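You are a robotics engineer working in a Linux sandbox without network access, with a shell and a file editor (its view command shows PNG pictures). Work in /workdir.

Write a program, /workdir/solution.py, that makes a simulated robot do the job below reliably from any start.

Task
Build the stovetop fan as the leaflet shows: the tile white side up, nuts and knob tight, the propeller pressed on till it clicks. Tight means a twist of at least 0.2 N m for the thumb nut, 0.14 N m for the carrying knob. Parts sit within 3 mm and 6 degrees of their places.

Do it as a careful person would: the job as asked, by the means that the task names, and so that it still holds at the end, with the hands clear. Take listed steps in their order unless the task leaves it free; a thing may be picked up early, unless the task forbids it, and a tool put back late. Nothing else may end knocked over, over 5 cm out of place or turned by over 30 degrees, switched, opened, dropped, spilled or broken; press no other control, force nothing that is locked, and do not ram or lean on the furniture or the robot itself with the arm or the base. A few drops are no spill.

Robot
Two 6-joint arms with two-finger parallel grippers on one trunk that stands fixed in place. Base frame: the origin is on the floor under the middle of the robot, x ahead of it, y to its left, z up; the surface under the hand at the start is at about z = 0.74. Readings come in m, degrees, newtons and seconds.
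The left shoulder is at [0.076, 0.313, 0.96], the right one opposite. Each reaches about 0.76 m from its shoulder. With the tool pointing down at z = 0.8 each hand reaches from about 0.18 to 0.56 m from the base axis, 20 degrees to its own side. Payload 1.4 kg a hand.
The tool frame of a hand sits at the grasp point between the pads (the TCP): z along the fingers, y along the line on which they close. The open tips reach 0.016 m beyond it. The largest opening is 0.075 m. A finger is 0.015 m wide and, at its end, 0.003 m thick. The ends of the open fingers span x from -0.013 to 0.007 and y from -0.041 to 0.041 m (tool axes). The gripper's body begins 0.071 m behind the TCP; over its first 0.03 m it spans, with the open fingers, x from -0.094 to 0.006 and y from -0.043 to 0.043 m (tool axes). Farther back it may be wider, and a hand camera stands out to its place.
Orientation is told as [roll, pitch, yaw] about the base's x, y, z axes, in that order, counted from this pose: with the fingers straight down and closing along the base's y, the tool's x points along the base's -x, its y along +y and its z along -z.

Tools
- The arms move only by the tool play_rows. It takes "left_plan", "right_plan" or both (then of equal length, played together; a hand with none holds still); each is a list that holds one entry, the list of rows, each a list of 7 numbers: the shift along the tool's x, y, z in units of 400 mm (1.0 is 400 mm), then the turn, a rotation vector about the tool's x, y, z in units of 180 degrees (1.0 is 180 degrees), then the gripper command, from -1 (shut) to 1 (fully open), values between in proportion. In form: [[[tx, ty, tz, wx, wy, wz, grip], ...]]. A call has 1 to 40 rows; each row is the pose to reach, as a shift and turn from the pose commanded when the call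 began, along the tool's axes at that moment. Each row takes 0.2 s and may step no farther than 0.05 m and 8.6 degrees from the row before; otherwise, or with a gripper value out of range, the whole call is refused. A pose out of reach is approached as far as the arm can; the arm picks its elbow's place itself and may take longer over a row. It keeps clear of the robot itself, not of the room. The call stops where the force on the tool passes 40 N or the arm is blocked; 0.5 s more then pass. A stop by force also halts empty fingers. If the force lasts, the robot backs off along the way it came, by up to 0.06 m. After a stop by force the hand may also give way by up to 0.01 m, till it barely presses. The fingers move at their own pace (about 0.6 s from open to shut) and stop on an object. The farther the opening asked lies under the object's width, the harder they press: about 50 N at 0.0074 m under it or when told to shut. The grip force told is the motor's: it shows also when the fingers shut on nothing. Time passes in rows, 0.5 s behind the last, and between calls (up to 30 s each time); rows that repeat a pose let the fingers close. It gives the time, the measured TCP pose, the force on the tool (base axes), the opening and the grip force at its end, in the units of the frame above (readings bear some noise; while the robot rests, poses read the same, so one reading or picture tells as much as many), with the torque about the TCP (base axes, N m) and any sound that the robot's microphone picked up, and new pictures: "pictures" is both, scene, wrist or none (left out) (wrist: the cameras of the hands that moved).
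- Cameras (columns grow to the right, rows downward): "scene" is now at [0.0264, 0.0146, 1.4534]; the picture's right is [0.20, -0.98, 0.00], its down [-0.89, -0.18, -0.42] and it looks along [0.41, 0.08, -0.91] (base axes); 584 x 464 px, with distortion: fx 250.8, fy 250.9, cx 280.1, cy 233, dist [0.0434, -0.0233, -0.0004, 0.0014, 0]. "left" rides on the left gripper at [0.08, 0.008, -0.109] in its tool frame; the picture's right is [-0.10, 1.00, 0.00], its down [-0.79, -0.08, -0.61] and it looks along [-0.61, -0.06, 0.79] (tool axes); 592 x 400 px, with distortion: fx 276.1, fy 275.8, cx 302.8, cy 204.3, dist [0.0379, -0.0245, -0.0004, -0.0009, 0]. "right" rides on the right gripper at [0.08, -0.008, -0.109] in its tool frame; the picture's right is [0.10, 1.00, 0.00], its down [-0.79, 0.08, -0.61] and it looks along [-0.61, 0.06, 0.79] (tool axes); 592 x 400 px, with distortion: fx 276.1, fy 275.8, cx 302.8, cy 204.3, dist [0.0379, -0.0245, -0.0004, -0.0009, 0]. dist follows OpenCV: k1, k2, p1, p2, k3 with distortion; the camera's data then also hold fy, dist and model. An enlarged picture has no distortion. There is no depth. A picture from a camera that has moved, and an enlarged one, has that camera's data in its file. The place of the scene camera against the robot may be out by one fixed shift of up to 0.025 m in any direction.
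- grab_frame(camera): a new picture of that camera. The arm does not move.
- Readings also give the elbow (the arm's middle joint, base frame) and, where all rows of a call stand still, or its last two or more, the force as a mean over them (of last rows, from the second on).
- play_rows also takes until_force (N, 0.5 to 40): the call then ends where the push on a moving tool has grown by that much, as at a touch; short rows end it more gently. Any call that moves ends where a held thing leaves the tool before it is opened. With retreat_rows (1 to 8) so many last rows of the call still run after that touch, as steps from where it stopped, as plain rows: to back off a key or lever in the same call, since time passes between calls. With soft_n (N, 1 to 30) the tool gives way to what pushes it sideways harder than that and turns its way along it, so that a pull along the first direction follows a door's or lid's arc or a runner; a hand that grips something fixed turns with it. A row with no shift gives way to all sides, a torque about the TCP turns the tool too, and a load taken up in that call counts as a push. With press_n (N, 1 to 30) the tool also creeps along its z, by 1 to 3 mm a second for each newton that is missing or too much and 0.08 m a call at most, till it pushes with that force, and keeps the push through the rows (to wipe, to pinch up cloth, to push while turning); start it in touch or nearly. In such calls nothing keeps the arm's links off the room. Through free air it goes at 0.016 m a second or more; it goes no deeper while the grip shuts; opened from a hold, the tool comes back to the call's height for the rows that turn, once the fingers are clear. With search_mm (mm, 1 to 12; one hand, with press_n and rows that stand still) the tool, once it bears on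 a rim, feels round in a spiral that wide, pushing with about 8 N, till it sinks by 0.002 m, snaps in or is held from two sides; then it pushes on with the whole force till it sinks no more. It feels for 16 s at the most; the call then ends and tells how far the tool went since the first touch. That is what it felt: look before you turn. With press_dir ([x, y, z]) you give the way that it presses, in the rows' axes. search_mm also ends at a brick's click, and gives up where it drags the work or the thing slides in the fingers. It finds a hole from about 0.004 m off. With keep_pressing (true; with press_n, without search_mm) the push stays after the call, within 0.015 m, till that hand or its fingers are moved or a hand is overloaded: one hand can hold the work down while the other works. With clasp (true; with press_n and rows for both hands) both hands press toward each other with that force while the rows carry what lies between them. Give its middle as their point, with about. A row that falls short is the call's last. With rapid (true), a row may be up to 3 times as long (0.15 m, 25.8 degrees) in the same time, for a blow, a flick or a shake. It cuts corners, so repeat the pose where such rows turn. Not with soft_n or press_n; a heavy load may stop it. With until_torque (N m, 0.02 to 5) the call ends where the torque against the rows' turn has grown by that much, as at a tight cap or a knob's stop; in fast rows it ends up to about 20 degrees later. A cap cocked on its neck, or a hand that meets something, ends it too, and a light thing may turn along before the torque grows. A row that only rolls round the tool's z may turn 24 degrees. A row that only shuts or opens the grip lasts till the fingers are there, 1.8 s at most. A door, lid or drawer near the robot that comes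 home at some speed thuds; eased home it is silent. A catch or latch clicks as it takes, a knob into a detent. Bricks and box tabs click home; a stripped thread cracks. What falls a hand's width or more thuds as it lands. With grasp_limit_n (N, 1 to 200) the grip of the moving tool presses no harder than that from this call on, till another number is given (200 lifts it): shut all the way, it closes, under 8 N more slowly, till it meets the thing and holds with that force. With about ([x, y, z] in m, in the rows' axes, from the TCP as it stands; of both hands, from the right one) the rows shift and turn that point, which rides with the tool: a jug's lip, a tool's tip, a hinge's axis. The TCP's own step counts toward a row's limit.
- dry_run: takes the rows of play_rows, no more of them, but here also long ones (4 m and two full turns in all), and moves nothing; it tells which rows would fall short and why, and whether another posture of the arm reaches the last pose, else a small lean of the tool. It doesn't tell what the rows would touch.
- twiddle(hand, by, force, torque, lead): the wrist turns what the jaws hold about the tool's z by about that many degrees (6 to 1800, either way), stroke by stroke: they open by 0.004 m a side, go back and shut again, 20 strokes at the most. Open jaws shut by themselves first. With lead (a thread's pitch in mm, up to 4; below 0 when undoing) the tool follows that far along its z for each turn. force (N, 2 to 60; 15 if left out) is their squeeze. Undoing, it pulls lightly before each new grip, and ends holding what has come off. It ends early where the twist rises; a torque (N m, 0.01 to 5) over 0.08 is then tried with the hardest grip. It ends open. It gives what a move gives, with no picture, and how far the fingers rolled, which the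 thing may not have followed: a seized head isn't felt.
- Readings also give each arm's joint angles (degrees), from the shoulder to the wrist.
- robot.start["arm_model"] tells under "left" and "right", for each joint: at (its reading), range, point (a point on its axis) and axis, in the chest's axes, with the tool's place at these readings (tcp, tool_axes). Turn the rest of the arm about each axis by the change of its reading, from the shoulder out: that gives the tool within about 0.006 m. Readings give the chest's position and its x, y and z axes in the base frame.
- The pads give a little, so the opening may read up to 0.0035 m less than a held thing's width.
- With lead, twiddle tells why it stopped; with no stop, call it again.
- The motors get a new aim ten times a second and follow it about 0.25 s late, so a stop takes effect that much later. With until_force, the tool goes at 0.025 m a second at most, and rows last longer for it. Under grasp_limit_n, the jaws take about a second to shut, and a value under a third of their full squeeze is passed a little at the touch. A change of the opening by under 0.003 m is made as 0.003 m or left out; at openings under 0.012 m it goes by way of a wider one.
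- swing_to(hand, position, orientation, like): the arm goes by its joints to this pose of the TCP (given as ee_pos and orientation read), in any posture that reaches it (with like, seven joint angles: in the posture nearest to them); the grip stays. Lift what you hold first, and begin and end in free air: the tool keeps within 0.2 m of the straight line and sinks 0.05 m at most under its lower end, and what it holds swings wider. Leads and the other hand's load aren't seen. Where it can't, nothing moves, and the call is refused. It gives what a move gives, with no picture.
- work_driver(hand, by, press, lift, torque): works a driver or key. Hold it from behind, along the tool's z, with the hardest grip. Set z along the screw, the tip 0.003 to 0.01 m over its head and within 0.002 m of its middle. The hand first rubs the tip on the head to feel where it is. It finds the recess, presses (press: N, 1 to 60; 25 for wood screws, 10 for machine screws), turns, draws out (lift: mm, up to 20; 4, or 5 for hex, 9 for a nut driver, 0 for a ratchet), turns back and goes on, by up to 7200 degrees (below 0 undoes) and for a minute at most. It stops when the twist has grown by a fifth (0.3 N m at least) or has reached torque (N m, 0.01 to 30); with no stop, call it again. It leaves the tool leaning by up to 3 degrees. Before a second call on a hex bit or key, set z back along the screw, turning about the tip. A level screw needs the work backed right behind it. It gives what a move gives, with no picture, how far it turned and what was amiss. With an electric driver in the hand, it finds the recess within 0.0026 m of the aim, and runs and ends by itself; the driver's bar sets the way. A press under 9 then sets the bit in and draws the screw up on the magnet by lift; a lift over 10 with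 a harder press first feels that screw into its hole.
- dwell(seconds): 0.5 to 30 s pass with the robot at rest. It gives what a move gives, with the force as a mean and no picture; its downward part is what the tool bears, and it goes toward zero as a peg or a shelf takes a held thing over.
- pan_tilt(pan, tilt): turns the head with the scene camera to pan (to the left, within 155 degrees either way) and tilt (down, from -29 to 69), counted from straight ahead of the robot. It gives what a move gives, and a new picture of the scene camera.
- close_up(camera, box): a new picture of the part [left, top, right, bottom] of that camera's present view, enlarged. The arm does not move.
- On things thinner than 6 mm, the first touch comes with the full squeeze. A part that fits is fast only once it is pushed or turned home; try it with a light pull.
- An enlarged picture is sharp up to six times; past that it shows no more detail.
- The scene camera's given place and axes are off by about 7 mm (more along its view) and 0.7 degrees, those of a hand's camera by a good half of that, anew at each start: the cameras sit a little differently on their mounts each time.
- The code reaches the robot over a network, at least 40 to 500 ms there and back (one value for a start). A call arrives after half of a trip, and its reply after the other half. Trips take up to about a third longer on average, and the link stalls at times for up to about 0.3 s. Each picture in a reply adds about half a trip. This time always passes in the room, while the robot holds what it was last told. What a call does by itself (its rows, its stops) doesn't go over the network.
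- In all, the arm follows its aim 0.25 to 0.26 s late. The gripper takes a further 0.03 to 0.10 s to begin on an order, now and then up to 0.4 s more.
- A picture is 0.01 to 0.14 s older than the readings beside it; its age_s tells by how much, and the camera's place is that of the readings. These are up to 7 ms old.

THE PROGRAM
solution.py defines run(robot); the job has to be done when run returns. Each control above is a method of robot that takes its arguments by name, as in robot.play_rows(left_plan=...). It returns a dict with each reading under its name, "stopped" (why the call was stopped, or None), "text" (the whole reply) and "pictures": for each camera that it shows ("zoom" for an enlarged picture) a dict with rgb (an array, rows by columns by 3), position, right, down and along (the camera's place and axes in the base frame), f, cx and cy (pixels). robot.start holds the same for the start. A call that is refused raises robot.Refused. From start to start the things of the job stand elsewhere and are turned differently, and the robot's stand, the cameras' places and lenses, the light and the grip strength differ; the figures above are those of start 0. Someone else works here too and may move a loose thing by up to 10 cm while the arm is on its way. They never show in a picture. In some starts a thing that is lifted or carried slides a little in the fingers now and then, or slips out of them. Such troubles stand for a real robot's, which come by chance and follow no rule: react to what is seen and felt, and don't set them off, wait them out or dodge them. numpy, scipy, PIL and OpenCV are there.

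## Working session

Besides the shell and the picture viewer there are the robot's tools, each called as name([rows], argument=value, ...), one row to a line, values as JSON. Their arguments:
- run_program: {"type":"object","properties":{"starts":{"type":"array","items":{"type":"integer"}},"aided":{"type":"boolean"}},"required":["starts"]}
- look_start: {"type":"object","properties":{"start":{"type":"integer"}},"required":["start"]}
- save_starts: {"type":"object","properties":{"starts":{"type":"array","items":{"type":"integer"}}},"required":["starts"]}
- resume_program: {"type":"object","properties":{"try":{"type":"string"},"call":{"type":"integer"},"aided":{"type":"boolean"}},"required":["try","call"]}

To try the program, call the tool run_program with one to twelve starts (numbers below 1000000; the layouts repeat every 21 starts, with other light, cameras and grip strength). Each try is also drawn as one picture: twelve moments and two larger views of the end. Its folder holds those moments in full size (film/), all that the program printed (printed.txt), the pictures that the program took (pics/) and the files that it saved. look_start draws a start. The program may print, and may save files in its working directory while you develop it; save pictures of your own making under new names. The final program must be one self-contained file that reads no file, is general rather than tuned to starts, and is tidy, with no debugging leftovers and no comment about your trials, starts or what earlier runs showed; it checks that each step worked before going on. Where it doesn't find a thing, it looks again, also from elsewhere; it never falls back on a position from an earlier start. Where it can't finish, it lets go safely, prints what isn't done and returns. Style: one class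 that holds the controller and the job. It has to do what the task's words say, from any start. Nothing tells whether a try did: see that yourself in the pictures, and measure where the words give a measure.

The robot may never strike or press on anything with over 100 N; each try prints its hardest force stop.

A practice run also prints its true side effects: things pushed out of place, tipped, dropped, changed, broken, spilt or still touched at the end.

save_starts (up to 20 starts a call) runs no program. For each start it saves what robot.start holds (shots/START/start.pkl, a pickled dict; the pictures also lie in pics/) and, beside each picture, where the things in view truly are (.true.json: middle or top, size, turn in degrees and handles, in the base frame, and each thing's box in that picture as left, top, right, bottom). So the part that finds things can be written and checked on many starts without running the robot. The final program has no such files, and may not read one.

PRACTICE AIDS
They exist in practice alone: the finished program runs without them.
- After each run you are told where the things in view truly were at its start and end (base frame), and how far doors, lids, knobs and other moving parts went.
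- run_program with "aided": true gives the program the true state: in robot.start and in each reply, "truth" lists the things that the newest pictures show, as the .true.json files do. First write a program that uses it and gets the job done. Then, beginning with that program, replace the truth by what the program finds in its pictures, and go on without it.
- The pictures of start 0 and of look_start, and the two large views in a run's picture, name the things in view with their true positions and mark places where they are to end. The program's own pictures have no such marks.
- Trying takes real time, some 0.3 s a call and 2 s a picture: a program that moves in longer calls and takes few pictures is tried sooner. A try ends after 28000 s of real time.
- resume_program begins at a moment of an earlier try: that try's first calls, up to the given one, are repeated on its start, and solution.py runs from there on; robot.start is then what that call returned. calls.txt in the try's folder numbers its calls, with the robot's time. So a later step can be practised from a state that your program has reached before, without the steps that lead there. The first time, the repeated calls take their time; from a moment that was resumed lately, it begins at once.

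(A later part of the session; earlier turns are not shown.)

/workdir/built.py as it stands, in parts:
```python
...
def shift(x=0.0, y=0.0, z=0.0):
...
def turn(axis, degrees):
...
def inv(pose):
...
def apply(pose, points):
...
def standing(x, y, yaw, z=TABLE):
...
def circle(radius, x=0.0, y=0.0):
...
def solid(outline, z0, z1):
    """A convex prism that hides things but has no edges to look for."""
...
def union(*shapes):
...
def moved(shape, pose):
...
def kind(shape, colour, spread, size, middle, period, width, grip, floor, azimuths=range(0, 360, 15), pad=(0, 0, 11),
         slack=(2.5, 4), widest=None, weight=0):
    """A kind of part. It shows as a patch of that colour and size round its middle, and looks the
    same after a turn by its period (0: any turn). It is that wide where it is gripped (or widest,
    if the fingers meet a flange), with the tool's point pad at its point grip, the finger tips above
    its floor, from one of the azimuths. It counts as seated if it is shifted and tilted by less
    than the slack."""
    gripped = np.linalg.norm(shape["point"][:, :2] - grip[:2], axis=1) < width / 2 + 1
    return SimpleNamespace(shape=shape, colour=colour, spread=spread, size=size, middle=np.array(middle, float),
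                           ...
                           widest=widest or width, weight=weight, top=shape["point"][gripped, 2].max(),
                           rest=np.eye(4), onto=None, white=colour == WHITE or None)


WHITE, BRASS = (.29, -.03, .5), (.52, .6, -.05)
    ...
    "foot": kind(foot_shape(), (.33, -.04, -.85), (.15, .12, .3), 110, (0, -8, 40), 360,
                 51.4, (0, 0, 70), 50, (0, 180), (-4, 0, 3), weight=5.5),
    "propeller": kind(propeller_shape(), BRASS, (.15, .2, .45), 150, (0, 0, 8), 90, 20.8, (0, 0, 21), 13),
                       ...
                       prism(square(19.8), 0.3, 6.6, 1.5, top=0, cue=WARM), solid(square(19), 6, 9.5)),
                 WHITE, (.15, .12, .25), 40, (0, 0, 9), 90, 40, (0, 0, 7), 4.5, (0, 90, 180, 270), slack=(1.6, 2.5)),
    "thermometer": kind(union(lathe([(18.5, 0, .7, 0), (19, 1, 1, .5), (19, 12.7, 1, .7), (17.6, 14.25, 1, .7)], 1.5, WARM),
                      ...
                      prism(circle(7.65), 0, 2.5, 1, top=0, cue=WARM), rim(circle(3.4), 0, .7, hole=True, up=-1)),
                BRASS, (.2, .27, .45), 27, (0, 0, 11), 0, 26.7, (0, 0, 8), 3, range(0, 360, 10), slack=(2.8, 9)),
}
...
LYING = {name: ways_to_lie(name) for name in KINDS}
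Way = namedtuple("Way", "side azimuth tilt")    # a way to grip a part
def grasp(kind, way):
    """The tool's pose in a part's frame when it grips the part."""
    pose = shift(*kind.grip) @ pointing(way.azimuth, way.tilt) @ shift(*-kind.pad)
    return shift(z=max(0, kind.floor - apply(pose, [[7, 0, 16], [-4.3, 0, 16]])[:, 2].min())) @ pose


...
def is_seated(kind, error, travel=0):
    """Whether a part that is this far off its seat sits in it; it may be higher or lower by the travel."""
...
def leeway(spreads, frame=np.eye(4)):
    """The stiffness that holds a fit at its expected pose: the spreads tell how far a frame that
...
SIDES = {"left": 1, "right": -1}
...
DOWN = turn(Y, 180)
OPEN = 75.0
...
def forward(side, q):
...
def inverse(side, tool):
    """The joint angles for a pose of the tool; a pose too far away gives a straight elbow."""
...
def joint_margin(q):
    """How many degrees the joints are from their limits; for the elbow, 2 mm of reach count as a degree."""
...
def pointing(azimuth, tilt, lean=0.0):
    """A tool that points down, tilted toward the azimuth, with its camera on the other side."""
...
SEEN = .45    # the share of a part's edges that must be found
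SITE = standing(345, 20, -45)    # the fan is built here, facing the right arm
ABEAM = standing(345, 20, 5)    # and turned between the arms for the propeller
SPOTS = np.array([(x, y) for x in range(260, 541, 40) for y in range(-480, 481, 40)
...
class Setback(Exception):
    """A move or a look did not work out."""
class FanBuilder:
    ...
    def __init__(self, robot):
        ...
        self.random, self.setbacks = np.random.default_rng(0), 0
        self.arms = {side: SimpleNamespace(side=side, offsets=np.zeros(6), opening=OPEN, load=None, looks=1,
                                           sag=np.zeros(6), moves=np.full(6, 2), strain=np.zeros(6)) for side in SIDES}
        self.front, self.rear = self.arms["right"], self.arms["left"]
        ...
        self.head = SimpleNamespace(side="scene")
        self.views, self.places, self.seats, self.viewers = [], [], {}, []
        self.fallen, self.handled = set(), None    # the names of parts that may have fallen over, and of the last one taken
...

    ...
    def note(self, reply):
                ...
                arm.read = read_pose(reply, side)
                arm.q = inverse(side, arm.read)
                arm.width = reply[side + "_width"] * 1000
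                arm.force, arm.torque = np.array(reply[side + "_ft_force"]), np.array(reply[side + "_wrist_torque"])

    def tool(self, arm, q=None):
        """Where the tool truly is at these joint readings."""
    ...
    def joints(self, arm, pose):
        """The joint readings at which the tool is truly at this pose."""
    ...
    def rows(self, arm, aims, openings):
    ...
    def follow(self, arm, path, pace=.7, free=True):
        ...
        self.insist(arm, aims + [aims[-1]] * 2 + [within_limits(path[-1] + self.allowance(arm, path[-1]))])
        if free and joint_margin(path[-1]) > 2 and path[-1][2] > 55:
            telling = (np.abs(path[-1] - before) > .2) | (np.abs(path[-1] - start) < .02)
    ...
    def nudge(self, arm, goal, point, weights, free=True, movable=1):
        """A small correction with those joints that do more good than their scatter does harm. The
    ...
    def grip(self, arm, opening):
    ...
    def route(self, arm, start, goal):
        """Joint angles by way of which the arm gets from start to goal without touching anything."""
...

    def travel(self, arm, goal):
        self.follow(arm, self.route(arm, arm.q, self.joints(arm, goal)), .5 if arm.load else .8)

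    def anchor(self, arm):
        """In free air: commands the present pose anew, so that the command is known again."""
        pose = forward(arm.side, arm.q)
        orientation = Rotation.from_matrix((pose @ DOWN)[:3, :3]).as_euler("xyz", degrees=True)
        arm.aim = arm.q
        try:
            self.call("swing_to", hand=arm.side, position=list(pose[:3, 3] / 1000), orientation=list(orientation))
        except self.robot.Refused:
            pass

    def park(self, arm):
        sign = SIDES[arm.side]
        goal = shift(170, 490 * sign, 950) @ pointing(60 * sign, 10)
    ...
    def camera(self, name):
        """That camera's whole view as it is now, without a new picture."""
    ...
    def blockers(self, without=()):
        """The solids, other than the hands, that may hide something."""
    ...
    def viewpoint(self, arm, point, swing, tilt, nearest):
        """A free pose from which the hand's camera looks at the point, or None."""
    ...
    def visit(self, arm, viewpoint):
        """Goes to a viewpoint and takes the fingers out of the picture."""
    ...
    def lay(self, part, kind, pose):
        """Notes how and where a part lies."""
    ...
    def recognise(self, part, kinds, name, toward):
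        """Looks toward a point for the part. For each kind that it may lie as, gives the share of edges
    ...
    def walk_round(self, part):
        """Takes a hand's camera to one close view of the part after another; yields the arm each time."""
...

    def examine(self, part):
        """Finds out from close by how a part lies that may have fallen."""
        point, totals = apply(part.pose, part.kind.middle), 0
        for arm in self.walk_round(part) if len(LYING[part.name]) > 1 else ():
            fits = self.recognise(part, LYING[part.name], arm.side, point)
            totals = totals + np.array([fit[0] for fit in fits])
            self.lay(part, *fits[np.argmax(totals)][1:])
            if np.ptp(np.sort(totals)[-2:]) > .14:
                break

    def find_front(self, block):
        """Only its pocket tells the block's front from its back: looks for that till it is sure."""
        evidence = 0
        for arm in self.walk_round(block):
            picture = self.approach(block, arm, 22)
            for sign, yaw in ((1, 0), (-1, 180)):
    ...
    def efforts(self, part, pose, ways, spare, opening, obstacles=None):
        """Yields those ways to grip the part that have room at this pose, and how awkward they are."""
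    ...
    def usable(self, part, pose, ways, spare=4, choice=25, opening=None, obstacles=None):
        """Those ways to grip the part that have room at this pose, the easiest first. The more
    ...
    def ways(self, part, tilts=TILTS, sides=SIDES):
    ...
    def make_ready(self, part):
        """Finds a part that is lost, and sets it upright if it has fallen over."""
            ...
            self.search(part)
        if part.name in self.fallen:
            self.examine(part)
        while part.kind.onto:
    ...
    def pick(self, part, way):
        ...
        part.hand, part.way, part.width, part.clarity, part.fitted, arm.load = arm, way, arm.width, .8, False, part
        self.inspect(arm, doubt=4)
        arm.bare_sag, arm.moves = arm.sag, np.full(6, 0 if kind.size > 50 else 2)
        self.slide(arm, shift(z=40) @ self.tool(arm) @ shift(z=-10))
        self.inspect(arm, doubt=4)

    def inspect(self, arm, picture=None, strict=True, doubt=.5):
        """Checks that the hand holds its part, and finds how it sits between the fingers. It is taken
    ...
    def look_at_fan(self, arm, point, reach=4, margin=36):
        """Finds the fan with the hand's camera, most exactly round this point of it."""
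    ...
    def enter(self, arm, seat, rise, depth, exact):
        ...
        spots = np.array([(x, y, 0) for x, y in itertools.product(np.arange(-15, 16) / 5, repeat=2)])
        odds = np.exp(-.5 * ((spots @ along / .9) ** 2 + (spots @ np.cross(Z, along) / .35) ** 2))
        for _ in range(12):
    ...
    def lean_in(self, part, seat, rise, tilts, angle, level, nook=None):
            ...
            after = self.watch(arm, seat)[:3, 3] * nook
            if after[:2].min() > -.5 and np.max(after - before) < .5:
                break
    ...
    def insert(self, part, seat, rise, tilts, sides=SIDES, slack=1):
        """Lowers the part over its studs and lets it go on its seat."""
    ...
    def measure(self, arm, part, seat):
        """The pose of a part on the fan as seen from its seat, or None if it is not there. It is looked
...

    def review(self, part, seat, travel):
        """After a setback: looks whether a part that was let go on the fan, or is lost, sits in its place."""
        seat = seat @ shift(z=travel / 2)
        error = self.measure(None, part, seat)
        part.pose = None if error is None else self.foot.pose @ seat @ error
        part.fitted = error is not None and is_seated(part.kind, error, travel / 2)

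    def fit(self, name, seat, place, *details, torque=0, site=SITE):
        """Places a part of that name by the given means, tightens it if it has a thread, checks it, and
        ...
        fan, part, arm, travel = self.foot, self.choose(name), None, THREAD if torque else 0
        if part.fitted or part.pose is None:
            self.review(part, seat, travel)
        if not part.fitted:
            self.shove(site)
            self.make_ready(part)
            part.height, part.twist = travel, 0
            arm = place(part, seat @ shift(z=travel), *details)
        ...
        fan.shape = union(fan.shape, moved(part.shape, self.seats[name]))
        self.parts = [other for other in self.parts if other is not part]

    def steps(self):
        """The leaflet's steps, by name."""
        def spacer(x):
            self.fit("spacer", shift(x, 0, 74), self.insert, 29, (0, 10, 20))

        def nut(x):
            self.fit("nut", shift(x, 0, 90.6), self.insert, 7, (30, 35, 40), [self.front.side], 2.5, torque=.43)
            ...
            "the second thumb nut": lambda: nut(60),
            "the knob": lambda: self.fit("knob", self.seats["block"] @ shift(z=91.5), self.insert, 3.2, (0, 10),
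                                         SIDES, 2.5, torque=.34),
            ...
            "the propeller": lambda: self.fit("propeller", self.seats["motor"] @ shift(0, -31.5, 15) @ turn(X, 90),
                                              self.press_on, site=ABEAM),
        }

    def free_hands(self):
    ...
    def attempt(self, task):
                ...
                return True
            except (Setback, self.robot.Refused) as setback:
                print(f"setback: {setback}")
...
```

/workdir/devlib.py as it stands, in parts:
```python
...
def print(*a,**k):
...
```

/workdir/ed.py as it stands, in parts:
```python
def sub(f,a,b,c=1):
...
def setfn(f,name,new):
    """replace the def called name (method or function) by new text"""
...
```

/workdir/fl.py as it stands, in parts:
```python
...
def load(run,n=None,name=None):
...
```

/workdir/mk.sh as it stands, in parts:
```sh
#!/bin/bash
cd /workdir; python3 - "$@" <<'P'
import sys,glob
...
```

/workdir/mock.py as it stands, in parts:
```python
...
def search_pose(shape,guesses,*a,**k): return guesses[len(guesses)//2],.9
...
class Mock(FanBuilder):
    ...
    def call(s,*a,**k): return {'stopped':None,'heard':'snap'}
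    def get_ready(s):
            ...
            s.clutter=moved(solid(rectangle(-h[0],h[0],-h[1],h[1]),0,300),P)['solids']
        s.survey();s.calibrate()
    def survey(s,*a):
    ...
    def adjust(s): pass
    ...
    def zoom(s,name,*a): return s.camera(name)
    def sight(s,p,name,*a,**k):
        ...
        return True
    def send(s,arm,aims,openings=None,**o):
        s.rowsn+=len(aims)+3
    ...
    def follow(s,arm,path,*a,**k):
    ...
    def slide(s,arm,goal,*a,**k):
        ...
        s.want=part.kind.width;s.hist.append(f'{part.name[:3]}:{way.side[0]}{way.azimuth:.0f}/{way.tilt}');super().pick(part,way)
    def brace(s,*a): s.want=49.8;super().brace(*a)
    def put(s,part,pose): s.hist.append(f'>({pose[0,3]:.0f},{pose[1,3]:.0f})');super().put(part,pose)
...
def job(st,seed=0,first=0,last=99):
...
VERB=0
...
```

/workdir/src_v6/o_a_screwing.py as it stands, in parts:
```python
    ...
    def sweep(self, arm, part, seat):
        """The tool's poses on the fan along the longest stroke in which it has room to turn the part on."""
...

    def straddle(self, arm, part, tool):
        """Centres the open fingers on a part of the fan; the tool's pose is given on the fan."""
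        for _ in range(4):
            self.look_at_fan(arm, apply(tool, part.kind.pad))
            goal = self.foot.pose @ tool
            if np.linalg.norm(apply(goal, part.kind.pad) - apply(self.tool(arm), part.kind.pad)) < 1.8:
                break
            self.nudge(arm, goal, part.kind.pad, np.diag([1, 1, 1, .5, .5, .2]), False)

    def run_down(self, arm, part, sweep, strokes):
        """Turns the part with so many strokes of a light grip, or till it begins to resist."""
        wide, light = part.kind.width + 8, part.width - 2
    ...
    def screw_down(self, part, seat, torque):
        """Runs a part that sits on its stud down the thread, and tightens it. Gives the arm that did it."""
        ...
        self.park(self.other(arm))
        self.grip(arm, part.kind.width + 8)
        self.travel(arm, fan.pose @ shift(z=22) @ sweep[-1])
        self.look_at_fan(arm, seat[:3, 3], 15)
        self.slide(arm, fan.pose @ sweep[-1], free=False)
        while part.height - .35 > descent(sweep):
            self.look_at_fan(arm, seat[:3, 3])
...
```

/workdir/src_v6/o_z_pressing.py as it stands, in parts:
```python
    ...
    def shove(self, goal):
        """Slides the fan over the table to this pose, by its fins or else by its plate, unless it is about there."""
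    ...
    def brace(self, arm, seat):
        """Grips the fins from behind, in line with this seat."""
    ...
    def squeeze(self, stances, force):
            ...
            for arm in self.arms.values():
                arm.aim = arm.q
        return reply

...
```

```bash
cd /workdir; cat > tmp/fix7.py <<'E'
import sys;sys.path.insert(0,'/workdir')
from ed import *
OA,OZ='src/o_a_screwing.py','src/o_z_pressing.py'
sub('k','ABEAM = standing(345, 20, 5) ','ABEAM = standing(375, 20, -8) ')
sub('k','''        self.arms = {side: SimpleNamespace(side=side, offsets=np.zeros(6), opening=OPEN, load=None, looks=1,
                                           sag=np.zeros(6), moves=np.full(6, 2), strain=np.zeros(6)) for side in SIDES}''',
'''        self.arms = {side: SimpleNamespace(side=side, offsets=np.zeros(6), opening=OPEN, load=None, looks=1, adrift=False,
                                           sag=np.zeros(6), bare_sag=np.zeros(6), moves=np.full(6, 2), strain=np.zeros(6))
                     for side in SIDES}''')
sub('k','self.views, self.places, self.seats, self.viewers = [], [], {}, []','self.views, self.places, self.seats, self.screwed, self.viewers = [], [], {}, [], []')
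sub('k','''                arm.q = inverse(side, arm.read)
                arm.width = reply''','''                arm.q, arm.angles = inverse(side, arm.read), reply[side + "_joint angles"]
                arm.width = reply''')
setfn('k','send','''
    def send(self, arm, aims, openings=None):
        """Commands these joint angles, one set a row. Gives the reason if the arm fell short of them;
        its command is then adrift, that is, only roughly known."""
        openings = [arm.opening] * len(aims) if openings is None else openings
        for k in range(0, len(aims), 40):
            reply = self.call("play_rows", **{arm.side + "_plan": [self.rows(arm, aims[k:k + 40], openings[k:k + 40])]})
            arm.aim, arm.opening = aims[k:k + 40][-1], openings[k:k + 40][-1]
            if any("out of reach" in name for name in reply):
                arm.aim, arm.adrift = arm.q, True
                self.anchor(arm)
                return "out of reach"
            if reply["stopped"]:
                arm.aim, arm.adrift = arm.q, True
                return reply["stopped"]
        return None
''')
sub('k','if free and joint_margin(path[-1]) > 2','if free and not arm.adrift and joint_margin(path[-1]) > 2')
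setfn('k','travel','''
    def travel(self, arm, goal):
        """Moves to a pose in free air, round all that is in the way."""
        q = self.joints(arm, goal)
        self.follow(arm, self.route(arm, arm.q, q), .5 if arm.load else .8)
        if arm.adrift:
            self.anchor(arm)
            self.follow(arm, [q], .5)
''')
setfn('k','anchor','''
    def anchor(self, arm):
        """In free air: commands the arm's aim as a whole pose, so that its command is known again."""
        pose = forward(arm.side, arm.aim)
        orientation = Rotation.from_matrix((pose @ DOWN)[:3, :3]).as_euler("xyz", degrees=True)
        try:
            reply = self.call("swing_to", hand=arm.side, position=(pose[:3, 3] / 1000).tolist(),
                              orientation=orientation.tolist(), like=list(arm.angles))
            arm.adrift = bool(reply["stopped"])
        except self.robot.Refused:
            pass
''')
sub(OZ,'''                arm.aim = arm.q
        return reply''','''                arm.aim, arm.adrift = arm.q, True
        return reply''')
sub('m','''        self.inspect(arm, doubt=4)
        arm.bare_sag, arm.moves = arm.sag, np.full(6, 0 if kind.size > 50 else 2)
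''','''        arm.bare_sag, arm.moves = arm.sag, np.full(6, 0 if kind.size > 50 else 2)
        self.inspect(arm, doubt=4)
''')
# foot stand-off, nut bias, tile slack
sub('c','''         slack=(2.5, 4), widest=None, weight=0):''','''         slack=(2.5, 4), widest=None, weight=0, stand_off=0, nearer=0):''')
sub('c','''    its floor, from one of the azimuths. It counts as seated if it is shifted and tilted by less
    than the slack."""''','''    its floor, from one of the azimuths; a sloping tool stands off by so much for each degree. It counts
    as seated if it is shifted and tilted by less than the slack. It hides its stud from the camera,
    and so finds it that much nearer than it seems."""''')
sub('c','''                           rest=np.eye(4), onto=None, white=colour == WHITE or None)''','''                           stand_off=stand_off, nearer=nearer, rest=np.eye(4), onto=None, white=colour == WHITE or None)''')
sub('c','(-4, 0, 3), weight=5.5),','(-4, 0, 3), weight=5.5, stand_off=1 / 3),')
sub('c','slack=(1.6, 2.5)','slack=(2.3, 2.5)')
sub('c','range(0, 360, 10), slack=(2.8, 9)),','range(0, 360, 10), slack=(2.8, 9),\n                nearer=1.3),')
sub('c','''    pose = shift(*kind.grip) @ pointing(way.azimuth, way.tilt) @ shift(*-kind.pad)
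''','''    spot = shift(*kind.grip) @ turn(Z, way.azimuth) @ shift(-kind.stand_off * way.tilt)
    pose = spot @ pointing(0, way.tilt) @ shift(*-kind.pad)
''')
sub('n','''odds = np.exp(-.5 * ((spots @ along / .9) ** 2 + (spots @ np.cross(Z, along) / .35) ** 2))''',
 '''odds = np.exp(-.5 * (((spots @ along + arm.load.kind.nearer) / .9) ** 2 + (spots @ np.cross(Z, along) / .35) ** 2))''')
sub('n','if after[:2].min() > -.5 and','if after[:2].min() >= 0 and')
# calibration
setfn('l','calibrate','''
    def catch_sight(self, arm, doubt):
        """The foot's pose as seen from the hand's camera, or None. Each reading of the wrist may be off
        by the doubt, in degrees."""
        foot = self.foot
        picture = self.zoom(arm.side, apply(foot.pose, foot.shape["point"]), 10 + 4 * doubt)
        known = ([picture], leeway([50, 50, 50, 5, 5, 10]), self.blockers([foot]))
        guesses = [self.tool(arm) @ inv(self.tool(arm, arm.q + [0, 0, 0, *errors])) @ foot.pose
                   for errors in itertools.product(np.linspace(-doubt, doubt, 5 if doubt > 5 else 3), repeat=3)]
        pose = search_pose(foot.shape, guesses, *known, 20, 8)[0]
        pose, quality = search_pose(foot.shape, [pose @ turn(Z, yaw) for yaw in (-3, 0, 3)], *known, 8, 5)
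        return inv(picture["pose"]) @ pose if quality > SEEN + .08 else None

    def calibrate(self):
        """Looks at the foot with all cameras, and works out by how much the joint readings and the
        scene camera's given pose are off."""
        foot, place = self.foot, len(self.places)
        if self.sight(foot, "scene", 15, leeway([50, 50, 50, 1, 1, 10])):
            self.views.append((place, None, self.cameras["scene"]["pose"], inv(self.camera("scene")["pose"]) @ foot.pose))
        self.places.append(foot.pose[:, :])
        self.adjust()
        for arm in self.arms.values():
            before = count = sum(view[1] is arm for view in self.views)
            for swing, tilt in ((0, 0), (-40, 0), (40, 0), (0, 25), (-30, 20), (30, 20)):
                pose = self.viewpoint(arm, apply(foot.pose, foot.kind.middle), swing, tilt, 240)
                if pose is None or count >= max(4, before + 2):
                    continue
                self.visit(arm, pose)
                seen = self.catch_sight(arm, 2.5 if count else 10)
                if seen is not None:
                    self.views.append((place, arm, arm.q, seen))
                    self.adjust()
                    count += 1
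            self.park(arm)
            if count < 2:
                raise Setback(f"the {arm.side} camera does not show the foot")
''')
setfn('l','examine','''
    def examine(self, part):
        """Finds out from close by how a part lies that may have fallen."""
        point, totals = apply(part.pose, part.kind.middle), 0
        for arm in self.walk_round(part):
            fits = self.recognise(part, LYING[part.name], arm.side, point)
            if max(fit[0] for fit in fits) > SEEN:
                totals = totals + np.array([fit[0] for fit in fits])
                self.lay(part, *fits[np.argmax(totals)][1:])
                if np.ptp(np.sort(totals)[-2:]) > .14:
                    break
        if not np.any(totals):
            part.pose = None
            raise Setback(f"the {part.name} is not where it seemed to be")
''')
sub('m','''        if part.name in self.fallen:
            self.examine(part)''','''        if part.name in self.fallen and len(LYING[part.name]) > 1:
            self.examine(part)''')
setfn('p','review','''
    def review(self, part, seat, travel):
        """After a setback: looks whether a part that was let go on the fan, or may be lost, sits in its place."""
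        seat = seat @ shift(z=travel / 2)
        error = self.measure(None, part, seat)
        part.pose, part.fitted = (None, False) if error is None else (self.foot.pose @ seat @ error, True)
        return part.fitted and is_seated(part.kind, error, travel / 2)
''')
sub('p','''        if part.fitted or part.pose is None:
            self.review(part, seat, travel)
        if not part.fitted:
            self.shove(site)
            self.make_ready(part)
''','''        doubtful = part.fitted or part.pose is None or self.setbacks % 4 == 3
        if not (doubtful and self.review(part, seat, travel)):
            self.shove(site)
            if not part.fitted:
                self.make_ready(part)
''')
sub('p','''        self.parts = [other for other in self.parts if other is not part]
''','''        self.parts = [other for other in self.parts if other is not part]
        self.screwed += [(part, seat, torque)] * bool(torque)

    def retighten(self, count):
        """Tries so many of the parts that were screwed on first, as later work may have eased them."""
        for part, seat, torque in self.screwed[:count]:
            self.screw_down(part, seat, torque)
''')
sub('p','''            "the knob": lambda''','''            "the check of the first nut": lambda: self.retighten(1),
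            "the knob": lambda''')
sub('p','''                                              self.press_on, site=ABEAM),
''','''                                              self.press_on, site=ABEAM),
            "the last check of the nuts": lambda: self.retighten(2),
''')
sub('p','''            except (Setback, self.robot.Refused) as setback:''','''            except (Setback, self.robot.Refused, ArithmeticError, LookupError, TypeError, ValueError, cv2.error) as setback:''')
setfn(OA,'straddle','''
    def straddle(self, arm, part, tool):
        """Centres the open fingers on a part of the fan; the tool's pose is given on the fan."""
        for allowed in (1.8, 1.8, 1.8, 1.8, 6):
            self.look_at_fan(arm, apply(tool, part.kind.pad))
            goal = self.foot.pose @ tool
            if np.linalg.norm(apply(goal, part.kind.pad) - apply(self.tool(arm), part.kind.pad)) < allowed:
                return
            self.nudge(arm, goal, part.kind.pad, np.diag([1, 1, 1, .5, .5, .2]), False)
        raise Setback(f"the fingers do not get round the {part.name}")
''')
sub(OA,'''        self.grip(arm, part.kind.width + 8)
        self.travel(arm, fan.pose @ shift(z=22) @ sweep[-1])
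        self.look_at_fan(arm, seat[:3, 3], 15)
        self.slide(arm, fan.pose @ sweep[-1], free=False)
''','''        self.grip(arm, part.kind.width + 16)
        half = sweep[len(sweep) // 2:]
        self.travel(arm, fan.pose @ shift(z=22) @ half[0])
        self.look_at_fan(arm, seat[:3, 3], 15)
        self.slide(arm, fan.pose @ half[0], free=False)
        self.straddle(arm, part, half[0])
        self.grip(arm, part.kind.width + 8)
        self.follow(arm, [self.joints(arm, fan.pose @ tool) for tool in half[1:]], 1, False)
''')
E
python3 tmp/fix7.py && ./mk.sh && python3 - <<'E'
import pickle
st=pickle.load(open('/workdir/shots/0/start.pkl','rb'));print([k for k in st]);print(st['left_joint angles'])
E
sed -i 's/    def send(s,arm,aims,openings=None,\*\*o):/    def send(s,arm,aims,openings=None):/' mock.py
cat >> mock.py <<'E'
E
python3 - <<'E'
s=open('/workdir/mock.py').read()
s=s.replace("    def brace(s,*a):","    def screw_down(s,part,seat,t):\n        s.want=part.kind.width\n        if VERB: s.hist+=[f'SW{[len(s.sweep(a,part,seat@shift(z=2.5))) for a in s.arms.values()]}']\n        return super().screw_down(part,seat,t)\n    def brace(s,*a):")
s=s.replace("VERB=0","import os;VERB=int(os.environ.get('V',0))")
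open('/workdir/mock.py','w').write(s)
E
time V=1 OMP_NUM_THREADS=1 python3 mock.py 0 13
```

```text
['stopped', 'text', 'time', 'left_ee_pos', 'left_orientation', 'left_ft_force', 'left_wrist_torque', 'left_width', 'left_grasp_force', 'left_joint angles', 'left_elbow', 'right_ee_pos', 'right_orientation', 'right_ft_force', 'right_wrist_torque', 'right_width', 'right_grasp_force', 'right_joint angles', 'right_elbow', 'chest position', 'chest axes', 'head pan, tilt', 'pictures', 'arm_model']
[-38.8, 4.9, 0.0, 96.2, 79.1, 90.1, -38.2]
13 r cpu26 gap(88, 'foot1') clip(0, 'tile3', 'withdraw') foo:r0/0 >(345,20) the:l225/40 >(460,80) the:r330/35 til:l270/0 spa:l285/20 spa:l345/40 >(540,80) spa:l345/20 blo:l180/50 >(500,320) blo:l90/0 nut:r130/30 SW[0, 15] nut:r270/30 SW[11, 11] SW[0, 15] kno:r225/50 >(460,-80) kno:r210/10 SW[14, 17] mot:r90/40 pro:r105/-10 SW[3, 4] !!nuts13: there is no room to turn the nut @<lambda>/retighten/screw_down
0 r cpu32 gap(83, 'foot1') clip(0, 'tile3', 'withdraw') mot:l90/0 >(420,120) nut:l200/20 >(420,-120) foo:r180/40 >(345,20) the:l45/45 >(540,80) the:r165/40 til:l90/0 spa:l30/0 spa:l90/0 blo:l0/20 nut:r280/30 SW[0, 14] nut:r120/30 SW[11, 13] SW[0, 14] kno:DRAG > kno:l105/50 >(540,440) kno:l105/10 SW[19, 0] mot:l90/0 >(420,160) mot:r90/45 pro:r285/-10 SW[1, 3] !!nuts13: there is no room to turn the nut @<lambda>/retighten/screw_down
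real	0m32.342s
user	0m57.230s
sys	0m0.147s
```

```bash
cd /workdir; cat src/f_gripper.py | sed -n 1,75p; cat > tmp/room.py <<'E'
import sys;sys.argv=sys.argv[:1];__name__='x'
exec(open('mock.py').read())
b=job(13,0,last=12)
fan=b.foot;print(b.seats['propeller'].round(1))
for pos in ((375,20),(345,20)):
  for yaw in (-8,-45,-90,30,60,90):
    fan.pose=standing(*pos,yaw)
    print(pos,yaw,[[len(b.sweep(a,p,seat@shift(z=2.5))) for a in b.arms.values()] for p,seat,t in b.screwed[:2]])
fan.pose=ABEAM
for p,seat,t in b.screwed[:2]:
  for side in SIDES:
    for tilt in (0,10,20,30):
      e=dict(b.efforts(p,fan.pose@seat@shift(z=2.5),[Way(side,a,tilt) for a in range(0,360,5)],3,p.kind.width+8))
      print(seat[0,3],side,tilt,[(w.azimuth,round(v-tilt)) for w,v in e.items()])
E
python3 tmp/room.py
```

```text
# ---------------------------------------------------------------- the gripper

FINGER = np.array([[16, -4.3, 2.8], [-11.2, -28.7, 7.6], [-30, -45.6, 15.4], [-40, -60, 19.7],
                   [-47, -90, 22.5], [-58, -90, 25]])    # along the tool's z: the far edge's x, the thickness
FLAT = 7.0    # the x of the fingers' flat side, which faces the camera
TIP = np.array([FLAT, 0, 16])
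BODY = np.array([[-44, 0, -115, 54], [-44, 0, -160, 46], [30, 0, -125, 18], [55, 0, -122, 18], [85, 0, -115, 24],
                 *[[x, y, -80, 12] for x in (-88, -66, -44, -22, 0) for y in (-37, -12, 12, 37)]], float)

SIGHT = np.linspace([0, 0, 5, 0], [80, 0, -109, 0], 12)    # the camera's line of sight to what the fingers take


def both_fingers(shape, opening):
    one = moved(shape, shift(y=opening / 2))
    return union(one, moved(one, np.diag([1.0, -1, 1, 1])))


def finger_outline(opening):
    """The edges of the fingers that the hand's own camera sees."""
    def line(a, b, face1, face2, count, weight=1):
        return edge_points(np.linspace(a, b, count + 2)[1:-1], unit(np.subtract(b, a)), face1, face2, weight, DARK)

    tip, heel = (FLAT, 0, 16), (-4.3, 0, 16)
    outer = [(FLAT, 2.8, 16), (FLAT, 7.6, -11.2), (FLAT, 21.7, -45)]
    inner = [heel, (-18.4, .1, 0), (-45.6, 2, -30)]
    return both_fingers(union(line(tip, outer[0], X, Z, 3, 4), line(tip, heel, -Y, Z, 5),
                              *[line(a, b, X, Y, 18) for a, b in zip(outer, outer[1:])],
                              *[line(a, b, -Y, -X, 16) for a, b in zip(inner, inner[1:])]), opening)


FINGER_SOLIDS = union(*[hull([(x, y, z) for z, far, thick in FINGER[k:k + 2] for x in (far, FLAT) for y in (0, thick)])
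                        for k in range(len(FINGER) - 1)])


def gripper_shape(opening):
    return union(both_fingers(FINGER_SOLIDS, opening), solid(rectangle(-94, 6, -43, 43), -200, -71),
                 solid(rectangle(6, 100, -20, 20), -135, -112))


def finger_points():
    points = []
    for z in np.linspace(16, -58, 12):
        far, thick = (np.interp(-z, -FINGER[:, 0], FINGER[:, k]) for k in (1, 2))
        points += [(x, y, z, 0) for x in np.linspace(far, FLAT, int((FLAT - far) / 12) + 2) for y in (0, thick)]
    return np.array(points)


FINGER_POINTS = finger_points()


def gripper_balls(opening):
    """Balls (x, y, z, radius) that stand for the gripper where room is checked."""
    finger = FINGER_POINTS + [0, opening / 2, 0, 0]
    return np.r_[finger, finger * [1, -1, 1, 1], BODY]


def part_balls(shape, pose):
    points = apply(pose, shape["point"][::max(1, len(shape["point"]) // 150)])
    return np.c_[points, np.zeros(len(points))]


def arm_balls(side, q, tool_balls):
    """The balls of the forearm, the wrist and the tool in the base frame."""
    _, fore, wrist, hand, tool = links(side, q)
    centres = [*apply(fore, [[x, 0, 60] for x in (90, 140, 190)]), wrist[:3, 3], hand[:3, 3]]
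    return np.r_[np.c_[centres, np.full(5, 45)], np.c_[apply(tool, tool_balls[:, :3]), tool_balls[:, 3]]]


def pack(solids):
    """The solids' planes in one array, with the row at which each solid begins."""
    return np.concatenate(solids), np.cumsum([0] + [len(planes) for planes in solids[:-1]])


def clearance(balls, packed):
    planes, starts = packed
13 r cpu25 gap(88, 'foot1') clip(0, 'tile3', 'withdraw') foo:r0/0 >(345,20) the:l225/40 >(460,80) spa:l345/40 >(540,80) blo:l180/50 >(500,320) kno:r225/50 >(460,-80)
[[  1.   -0.2   0.   -0. ]
 [  0.    0.   -1.  -57.9]
 [  0.2   1.    0.  138.6]
 [  0.    0.    0.    1. ]]
(375, 20) -8 [[3, 4], [7, 7]]
(375, 20) -45 [[0, 12], [7, 9]]
(375, 20) -90 [[1, 7], [7, 0]]
(375, 20) 30 [[11, 0], [7, 0]]
(375, 20) 60 [[14, 0], [10, 0]]
(375, 20) 90 [[7, 3], [4, 7]]
(345, 20) -8 [[4, 5], [7, 7]]
(345, 20) -45 [[0, 12], [7, 8]]
(345, 20) -90 [[0, 7], [7, 0]]
(345, 20) 30 [[12, 0], [14, 7]]
(345, 20) 60 [[14, 0], [10, 7]]
(345, 20) 90 [[7, 2], [3, 7]]
-60.0 left 0 [(205, 38), (210, 27), (215, 16), (220, 11)]
-60.0 left 10 []
-60.0 left 20 []
-60.0 left 30 [(0, 8), (5, 9), (10, 10), (350, 6), (355, 7)]
-60.0 right 0 [(155, 10), (160, 11), (165, 13), (170, 24), (175, 35), (180, 46)]
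-60.0 right 10 [(155, 12), (160, 13), (165, 24), (170, 34), (175, 45)]
-60.0 right 20 []
-60.0 right 30 [(0, 12), (5, 11), (10, 10), (350, 14), (355, 13)]
60.0 left 0 []
60.0 left 10 [(0, 12), (5, 14), (20, 20), (25, 22), (335, 6), (340, 7), (345, 8), (350, 9), (355, 10)]
60.0 left 20 []
60.0 left 30 []
60.0 right 0 [(320, 34), (325, 37), (330, 40)]
60.0 right 10 [(0, 25), (5, 24), (20, 21), (25, 20), (335, 30), (340, 29), (345, 28), (350, 27), (355, 26)]
60.0 right 20 []
60.0 right 30 []
```

```bash
cd /workdir; grep -E "STEP|setback|TRUE|TIGHTEN|RUN_DOWN|SQUEEZE|BRACE" runs/072_start13/log.txt | sed -n '/STEP 7/,$p' | cut -c1-330 | awk '/RUN_DOWN/{n++; if(n%3)next} {print}' | head -70
```

```text
[654 822s] STEP 7 the first thumb nut cpu 174
[810 1201s] RUN_DOWN right 14 (9,) 0 T [0.05 0.1  0.02 0.06 0.06 0.04 0.02 0.05 0.09] fan [350.82  19.33] -44.3 hand [ 4.6   1.92 -1.73 -0.63]
[837 1226s] TIGHTEN right 14 (0.43,) 0.1 T [0.08 0.04 0.11 0.09 0.05 0.07 0.04 0.06] fan [351.02  18.74] -43.9 hand [1.55 2.15 0.59 5.39]
[857 1246s] TIGHTEN right 14 (0.43,) 0.09 T [0.08 0.09 0.02 0.06 0.08 0.08 0.07 0.06] fan [350.15  19.71] -43.7 hand [ 1.35  0.62 -1.16 -0.93]
[880 1267s] TIGHTEN right 14 (0.43,) 0.4 T [0.05 0.08 0.08 0.06 0.1  0.15 0.3  0.38 0.36 0.41 0.39] fan [349.55  20.39] -43.8 hand [ 1.64  0.25 -0.28 -1.75]
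[888 1276s] TRUE the first thumb nut [0.329, 0.005, 0.791] -44.0 therm 1,-58,15 y120 t0 | tile -0,-1,79 y90 t0 | block 1,-2,134 y0 t0 | space 61,0,79 y7 t0 | space -60,0,79 y59 t0 | nut -60,0,98 y-110 t0
[888 1276s] STEP 8 the second thumb nut cpu 203
[975 1590s] RUN_DOWN right 14 (9,) 0 T [0.02 0.06 0.08 0.04 0.07 0.11 0.05 0.06 0.08] fan [345.79  20.2 ] -44.7 hand [  2.82  13.08 -17.06  -0.07]
[991 1604s] setback: the fingers do not hold the nut
[1040 1669s] TIGHTEN right 13 (0.43,) 0.08 T [0.05 0.08 0.07 0.04 0.05 0.08 0.03] fan [345.06  18.25] -45.5 hand [-0.17  0.31 -0.09  1.93]
[1062 1688s] TIGHTEN right 13 (0.43,) 0.08 T [0.07 0.02 0.08 0.06 0.06 0.06 0.1 ] fan [346.01  17.96] -45.9 hand [-0.11  0.11 -0.19  1.73]
[1084 1708s] TIGHTEN right 13 (0.43,) 0.06 T [0.06 0.07 0.04 0.06 0.02 0.06 0.07] fan [345.96  17.76] -45.9 hand [1.08 0.6  0.45 1.07]
[1110 1731s] TIGHTEN right 13 (0.43,) 0.08 T [0.04 0.04 0.09 0.08 0.03 0.04 0.08] fan [344.28  18.16] -45.8 hand [-3.15  0.53 -0.09  1.78]
[1136 1754s] TIGHTEN right 13 (0.43,) 0.07 T [0.06 0.08 0.04 0.07 0.07 0.07 0.05] fan [344.58  17.42] -46.3 hand [-3.15  0.02 -0.19  0.97]
[1162 1777s] TIGHTEN right 13 (0.43,) 0.08 T [0.04 0.05 0.05 0.03 0.05 0.08 0.07] fan [345.63  15.95] -46.9 hand [-0.26  0.84 -1.01  3.84]
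[1187 1798s] TIGHTEN right 13 (0.43,) 0.09 T [0.09 0.07 0.1  0.04 0.06 0.07 0.04] fan [346.26  16.4 ] -46.7 hand [-0.74 -0.2   0.98  2.35]
[1214 1821s] TIGHTEN right 13 (0.43,) 0.09 T [0.02 0.09 0.08 0.09 0.06 0.05 0.07 0.06] fan [345.29  17.41] -46.5 hand [-3.33  0.13  0.41  7.34]
[1241 1845s] TIGHTEN right 13 (0.43,) 0.08 T [0.09 0.06 0.07 0.08 0.04 0.08 0.05 0.09] fan [344.87  16.85] -46.7 hand [-3.48  0.18  0.26  6.83]
[1260 1862s] TIGHTEN right 13 (0.43,) 0.08 T [0.06 0.04 0.05 0.02 0.05 0.08 0.08] fan [345.71  15.84] -47.2 hand [-1.96  0.5  -0.05  0.67]
[1282 1882s] TIGHTEN right 13 (0.43,) 0.07 T [0.04 0.07 0.05 0.07 0.03 0.07 0.07] fan [345.71  14.93] -47.6 hand [-1.32  0.84 -0.5   1.75]
[1301 1900s] TIGHTEN right 13 (0.43,) 0.1 T [0.1  0.1  0.07 0.08 0.03 0.06 0.1 ] fan [345.67  15.78] -47.4 hand [-2.26  0.37  0.36  0.44]
[1328 1923s] TIGHTEN right 13 (0.43,) 0.08 T [0.06 0.07 0.04 0.06 0.1  0.05 0.04 0.05] fan [345.16  15.21] -47.5 hand [-1.04  0.78  0.11  6.96]
[1354 1946s] TIGHTEN right 13 (0.43,) 0.1 T [0.04 0.1  0.11 0.05 0.06 0.06 0.06] fan [345.07  15.87] -47.5 hand [-3.6   0.72  0.11  0.62]
[1377 1966s] TIGHTEN right 13 (0.43,) 0.08 T [0.06 0.04 0.06 0.07 0.05 0.07 0.08 0.08] fan [346.82  14.57] -47.9 hand [ 0.31 -0.12  1.65  5.12]
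[1403 1989s] TIGHTEN right 13 (0.43,) 0.09 T [0.1  0.07 0.08 0.04 0.1  0.06 0.02] fan [346.32  14.89] -48.0 hand [-2.99 -0.49  0.45  0.53]
[1429 2011s] TIGHTEN right 13 (0.43,) 0.09 T [0.05 0.1  0.06 0.04 0.08 0.1  0.08 0.08] fan [347.61  13.13] -48.5 hand [ 1.01 -0.27  2.19  6.25]
[1456 2036s] TIGHTEN right 13 (0.43,) 0.09 T [0.09 0.08 0.04 0.04 0.04 0.06 0.04 0.08] fan [346.56  13.62] -48.6 hand [-2.1   0.09  0.    7.49]
[1457 2038s] setback: the nut does not get tight
[1509 2103s] TIGHTEN right 13 (0.43,) 0.07 T [0.01 0.06 0.05 0.08 0.02 0.06 0.08] fan [346.03  13.41] -48.9 hand [1.77 0.59 0.03 0.39]
[1528 2120s] TIGHTEN right 13 (0.43,) 0.07 T [0.04 0.07 0.06 0.06 0.09 0.04 0.03] fan [345.56  14.59] -48.4 hand [ 0.18 -0.18  2.    2.19]
[1554 2143s] TIGHTEN right 13 (0.43,) 0.07 T [0.05 0.06 0.03 0.08 0.06 0.07 0.04] fan [345.32  13.78] -48.7 hand [ 0.23  0.83 -0.33  3.83]
[1576 2163s] TIGHTEN right 13 (0.43,) 0.08 T [0.06 0.08 0.08 0.06 0.05 0.08 0.07] fan [346.3   14.19] -48.7 hand [0.7  0.   0.8  2.66]
[1602 2185s] TIGHTEN right 13 (0.43,) 0.07 T [0.09 0.03 0.09 0.05 0.09 0.06 0.05] fan [345.65  14.2 ] -48.7 hand [ 0.05  0.69 -1.18  0.93]
[1621 2203s] TIGHTEN right 13 (0.43,) 0.08 T [0.02 0.07 0.07 0.08 0.08 0.06 0.06] fan [345.5   14.84] -48.5 hand [-1.24  0.76  0.06  1.79]
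[1647 2226s] TIGHTEN right 13 (0.43,) 0.09 T [0.   0.09 0.09 0.02 0.08 0.06 0.06] fan [345.57  14.86] -48.5 hand [-0.95  0.72 -0.46  0.5 ]
[1666 2243s] TIGHTEN right 13 (0.43,) 0.07 T [0.04 0.04 0.06 0.06 0.08 0.04 0.05] fan [346.02  15.03] -48.4 hand [0.18 0.08 0.7  0.76]
[1692 2266s] TIGHTEN right 13 (0.43,) 0.06 T [0.04 0.07 0.05 0.05 0.08 0.05 0.06] fan [345.16  14.86] -48.5 hand [ 0.17  1.18 -0.46  2.25]
[1714 2285s] TIGHTEN right 13 (0.43,) 0.08 T [0.06 0.09 0.06 0.05 0.07 0.05 0.05] fan [346.02  15.62] -48.1 hand [ 0.38 -0.    1.04  2.78]
[1740 2307s] TIGHTEN right 13 (0.43,) 0.08 T [0.09 0.06 0.03 0.07 0.06 0.04 0.11] fan [345.87  15.03] -48.2 hand [ 1.31  0.67 -0.79  2.55]
[1759 2325s] TIGHTEN right 13 (0.43,) 0.08 T [0.06 0.07 0.07 0.07 0.04 0.08 0.08] fan [345.95  15.98] -48.0 hand [ 0.16  0.23 -0.26  3.52]
[1781 2344s] TIGHTEN right 13 (0.43,) 0.06 T [0.05 0.01 0.06 0.06 0.04 0.06 0.06] fan [346.59  15.96] -48.0 hand [1.63 0.02 0.25 1.73]
[1800 2362s] TIGHTEN right 13 (0.43,) 0.06 T [0.08 0.04 0.06 0.04 0.05 0.04 0.06] fan [346.02  16.15] -47.9 hand [1.19 0.31 0.97 3.41]
[1819 2379s] TIGHTEN right 13 (0.43,) 0.08 T [0.06 0.02 0.01 0.07 0.06 0.08 0.09] fan [346.43  16.06] -48.0 hand [ 1.2  -0.38  0.9   4.52]
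[1838 2396s] TIGHTEN right 13 (0.43,) 0.08 T [0.07 0.08 0.08 0.08 0.06 0.08 0.03] fan [345.68  15.92] -48.1 hand [-0.39  0.17  0.26  2.1 ]
[1869 2423s] TIGHTEN right 13 (0.43,) 0.46 T [0.04 0.1  0.06 0.11 0.17 0.26 0.38 0.35 0.37 0.41 0.45 0.47] fan [345.69  15.66] -48.3 hand [ 0.81  0.87 -0.71 -0.42]
[1878 2439s] TRUE the second thumb nut [0.327, 0.003, 0.791] -48.0 therm 1,-58,15 y120 t0 | tile -1,-0,79 y90 t0 | block -0,-4,134 y-1 t0 | space 61,-0,79 y7 t0 | space -60,-0,79 y58 t0 | nut 60,0,98 y-124 t0 | nut -60,-0,98 y-109 t0
[1878 2439s] STEP 9 the knob cpu 275
[2002 2796s] RUN_DOWN left 15 (9,) 0 T [0.06 0.03 0.   0.   0.05 0.03 0.02 0.05 0.06] fan [346.47  16.12] -49.2 hand [ 0.73 -0.13  3.53 -0.99]
[2023 2817s] TIGHTEN left 15 (0.34,) 0.04 T [-0.    0.05  0.04  0.02 -0.01 -0.01  0.02  0.04  0.03] fan [346.29  16.97] -49.3 hand [-1.41  1.16 -0.27  1.  ]
[2049 2841s] TIGHTEN left 15 (0.34,) 0.29 T [0.09 0.01 0.04 0.02 0.03 0.06 0.13 0.17 0.18 0.23 0.28 0.31 0.28 0.27] fan [346.48  17.09] -49.4 hand [-0.73  1.2   1.57 -0.92]
[2057 2848s] TRUE the knob [0.328, 0.005, 0.791] -49.0 therm 1,-57,15 y120 t0 | tile -1,-1,79 y90 t0 | block 1,-4,134 y-1 t0 | space 61,-0,79 y7 t0 | space -59,0,79 y58 t0 | nut 60,1,98 y-124 t0 | nut -59,0,98 y-108 t0 | knob 1,1,190 y-132 t0
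[2057 2848s] STEP 10 the motor cpu 291
[2111 2912s] TRUE the motor [0.328, 0.005, 0.791] -49.0 therm 1,-57,15 y120 t0 | tile -1,1,79 y90 t0 | block 0,-3,134 y-1 t0 | motor 1,-47,138 y-1 t92 | space 61,-0,79 y7 t0 | space -60,1,79 y58 t0 | nut 60,1,98 y-124 t0 | nut -60,1,98 y-108 t0 | knob 1,1,190 y-132 t0
[2111 2912s] STEP 11 the propeller cpu 301
[2303 3069s] BRACE
[2312 3090s] SQUEEZE 4 None [-0.3 -0.4  0. ] [1.2 2.5 0.9] [-26.1  -2.  114.6]
[2313 3092s] SQUEEZE 8 None [-1.5 -1.9 -0.7] [0.3 6.  1.4] [-25.6  -1.2 113.6]
[2314 3095s] SQUEEZE 12 None [-1.4 -4.8  0.3] [0.  9.7 0.3] [-25.3  -1.  112.6]
[2315 3098s] SQUEEZE 16 None [-0.5 -9.3 -0.4] [-1.9 12.8  0.8] [-24.9  -0.5 110.9]
[2316 3100s] SQUEEZE 20 None [ -2.  -11.8  -1.2] [-2.7 15.6  2.3] [-24.5  -0.2 110. ]
[2317 3103s] SQUEEZE 24 None [ -1.9 -13.1   0. ] [-1.9 19.3  0.5] [-24.2   0.2 109. ]
[2318 3105s] SQUEEZE 28 snap [  0.7 -21.6  -0.6] [-2.7 23.1  0.6] [-23.5   1.3 107.1]
[2319 3108s] SQUEEZE 14.0 None [ 0.  -8.3  0.8] [-0.6 10.2  1.5] [-24.4  -0.2 110.1]
[2320 3110s] SQUEEZE 0 None [-0.2  1.   1.2] [ 1.6 -2.1  0.9] [-26.7  -1.7 115.1]
[2334 3136s] TRUE the propeller [0.34, 0.002, 0.791] 3.0 therm -0,-60,15 y119 t0 | tile -0,-0,79 y89 t0 | block -1,-4,134 y1 t0 | motor -1,-49,138 y1 t92 | space 60,-1,79 y8 t0 | space -61,-0,79 y59 t0 | nut 60,-1,98 y-126 t0 | nut -60,-0,99 y124 t0 | knob -1,-0,191 y-131 t0 | prope 0,-73,138 y-180 t92
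[2338 3147s] TRUE end [0.34, 0.002, 0.791] 3.0 therm -0,-60,15 y119 t0 | tile -0,-0,79 y89 t0 | block -1,-4,134 y1 t0 | motor -1,-49,138 y1 t92 | space 60,-1,79 y8 t0 | space -61,-0,79 y59 t0 | nut 60,-1,98 y-126 t0 | nut -60,-0,99 y124 t0 | knob -1,-0,191 y-131 t0 | prope 0,-73,138 y-180 t92
```

```bash
cd /workdir; cat > tmp/room.py <<'E'
import sys;sys.argv=sys.argv[:1];__name__='x'
exec(open('mock.py').read())
b=job(13,0,last=12)
fan=b.foot
fan.shape=union(fan.shape,moved(solid(circle(81),-1,16),b.seats['propeller']))
for pos in ((375,20),(345,20),(345,-20),(345,60),(310,20)):
  for yaw in (-8,-25,-35,-45,-55,-65,30,45,60):
    fan.pose=standing(*pos,yaw)
    print(pos,yaw,[[len(b.sweep(a,p,seat@shift(z=2.5))) for a in b.arms.values()] for p,seat,t in b.screwed[:2]])
fan.pose=ABEAM
print(b.usable(b.block,fan.pose@b.seats['block'],b.ways(b.block,(0,20)),2,100))
E
python3 tmp/room.py
```

```text
13 r cpu24 gap(88, 'foot1') clip(0, 'tile3', 'withdraw') foo:r0/0 >(345,20) the:l225/40 >(460,80) spa:l345/40 >(540,80) blo:l180/50 >(500,320) kno:r225/50 >(460,-80)
(375, 20) -8 [[0, 3], [2, 2]]
(375, 20) -25 [[0, 7], [2, 2]]
(375, 20) -35 [[0, 8], [2, 8]]
(375, 20) -45 [[0, 8], [2, 8]]
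(375, 20) -55 [[0, 8], [2, 6]]
(375, 20) -65 [[0, 4], [2, 4]]
(375, 20) 30 [[6, 0], [6, 0]]
(375, 20) 45 [[8, 0], [8, 0]]
(375, 20) 60 [[8, 0], [5, 0]]
(345, 20) -8 [[0, 4], [2, 2]]
(345, 20) -25 [[0, 7], [2, 8]]
(345, 20) -35 [[0, 8], [2, 8]]
(345, 20) -45 [[0, 8], [2, 7]]
(345, 20) -55 [[0, 8], [2, 6]]
(345, 20) -65 [[0, 8], [2, 3]]
(345, 20) 30 [[7, 0], [8, 2]]
(345, 20) 45 [[8, 0], [8, 2]]
(345, 20) 60 [[8, 0], [5, 2]]
(345, -20) -8 [[0, 3], [2, 8]]
(345, -20) -25 [[0, 7], [2, 8]]
(345, -20) -35 [[0, 8], [2, 8]]
(345, -20) -45 [[0, 8], [2, 8]]
(345, -20) -55 [[0, 8], [2, 6]]
(345, -20) -65 [[0, 8], [2, 4]]
(345, -20) 30 [[7, 0], [7, 2]]
(345, -20) 45 [[8, 0], [7, 2]]
(345, -20) 60 [[4, 0], [4, 2]]
(345, 60) -8 [[0, 4], [8, 1]]
(345, 60) -25 [[0, 8], [8, 2]]
(345, 60) -35 [[0, 8], [8, 7]]
(345, 60) -45 [[0, 6], [8, 7]]
(345, 60) -55 [[0, 4], [8, 5]]
(345, 60) -65 [[0, 4], [8, 3]]
(345, 60) 30 [[6, 0], [8, 0]]
(345, 60) 45 [[8, 0], [8, 0]]
(345, 60) 60 [[8, 0], [6, 0]]
(310, 20) -8 [[0, 5], [8, 8]]
(310, 20) -25 [[0, 8], [8, 8]]
(310, 20) -35 [[0, 8], [8, 8]]
(310, 20) -45 [[0, 8], [8, 7]]
(310, 20) -55 [[0, 8], [8, 5]]
(310, 20) -65 [[0, 8], [8, 3]]
(310, 20) 30 [[8, 0], [8, 2]]
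(310, 20) 45 [[8, 0], [7, 2]]
(310, 20) 60 [[8, 0], [4, 2]]
[Way(side='right', azimuth=90, tilt=20), Way(side='left', azimuth=270, tilt=20)]
```

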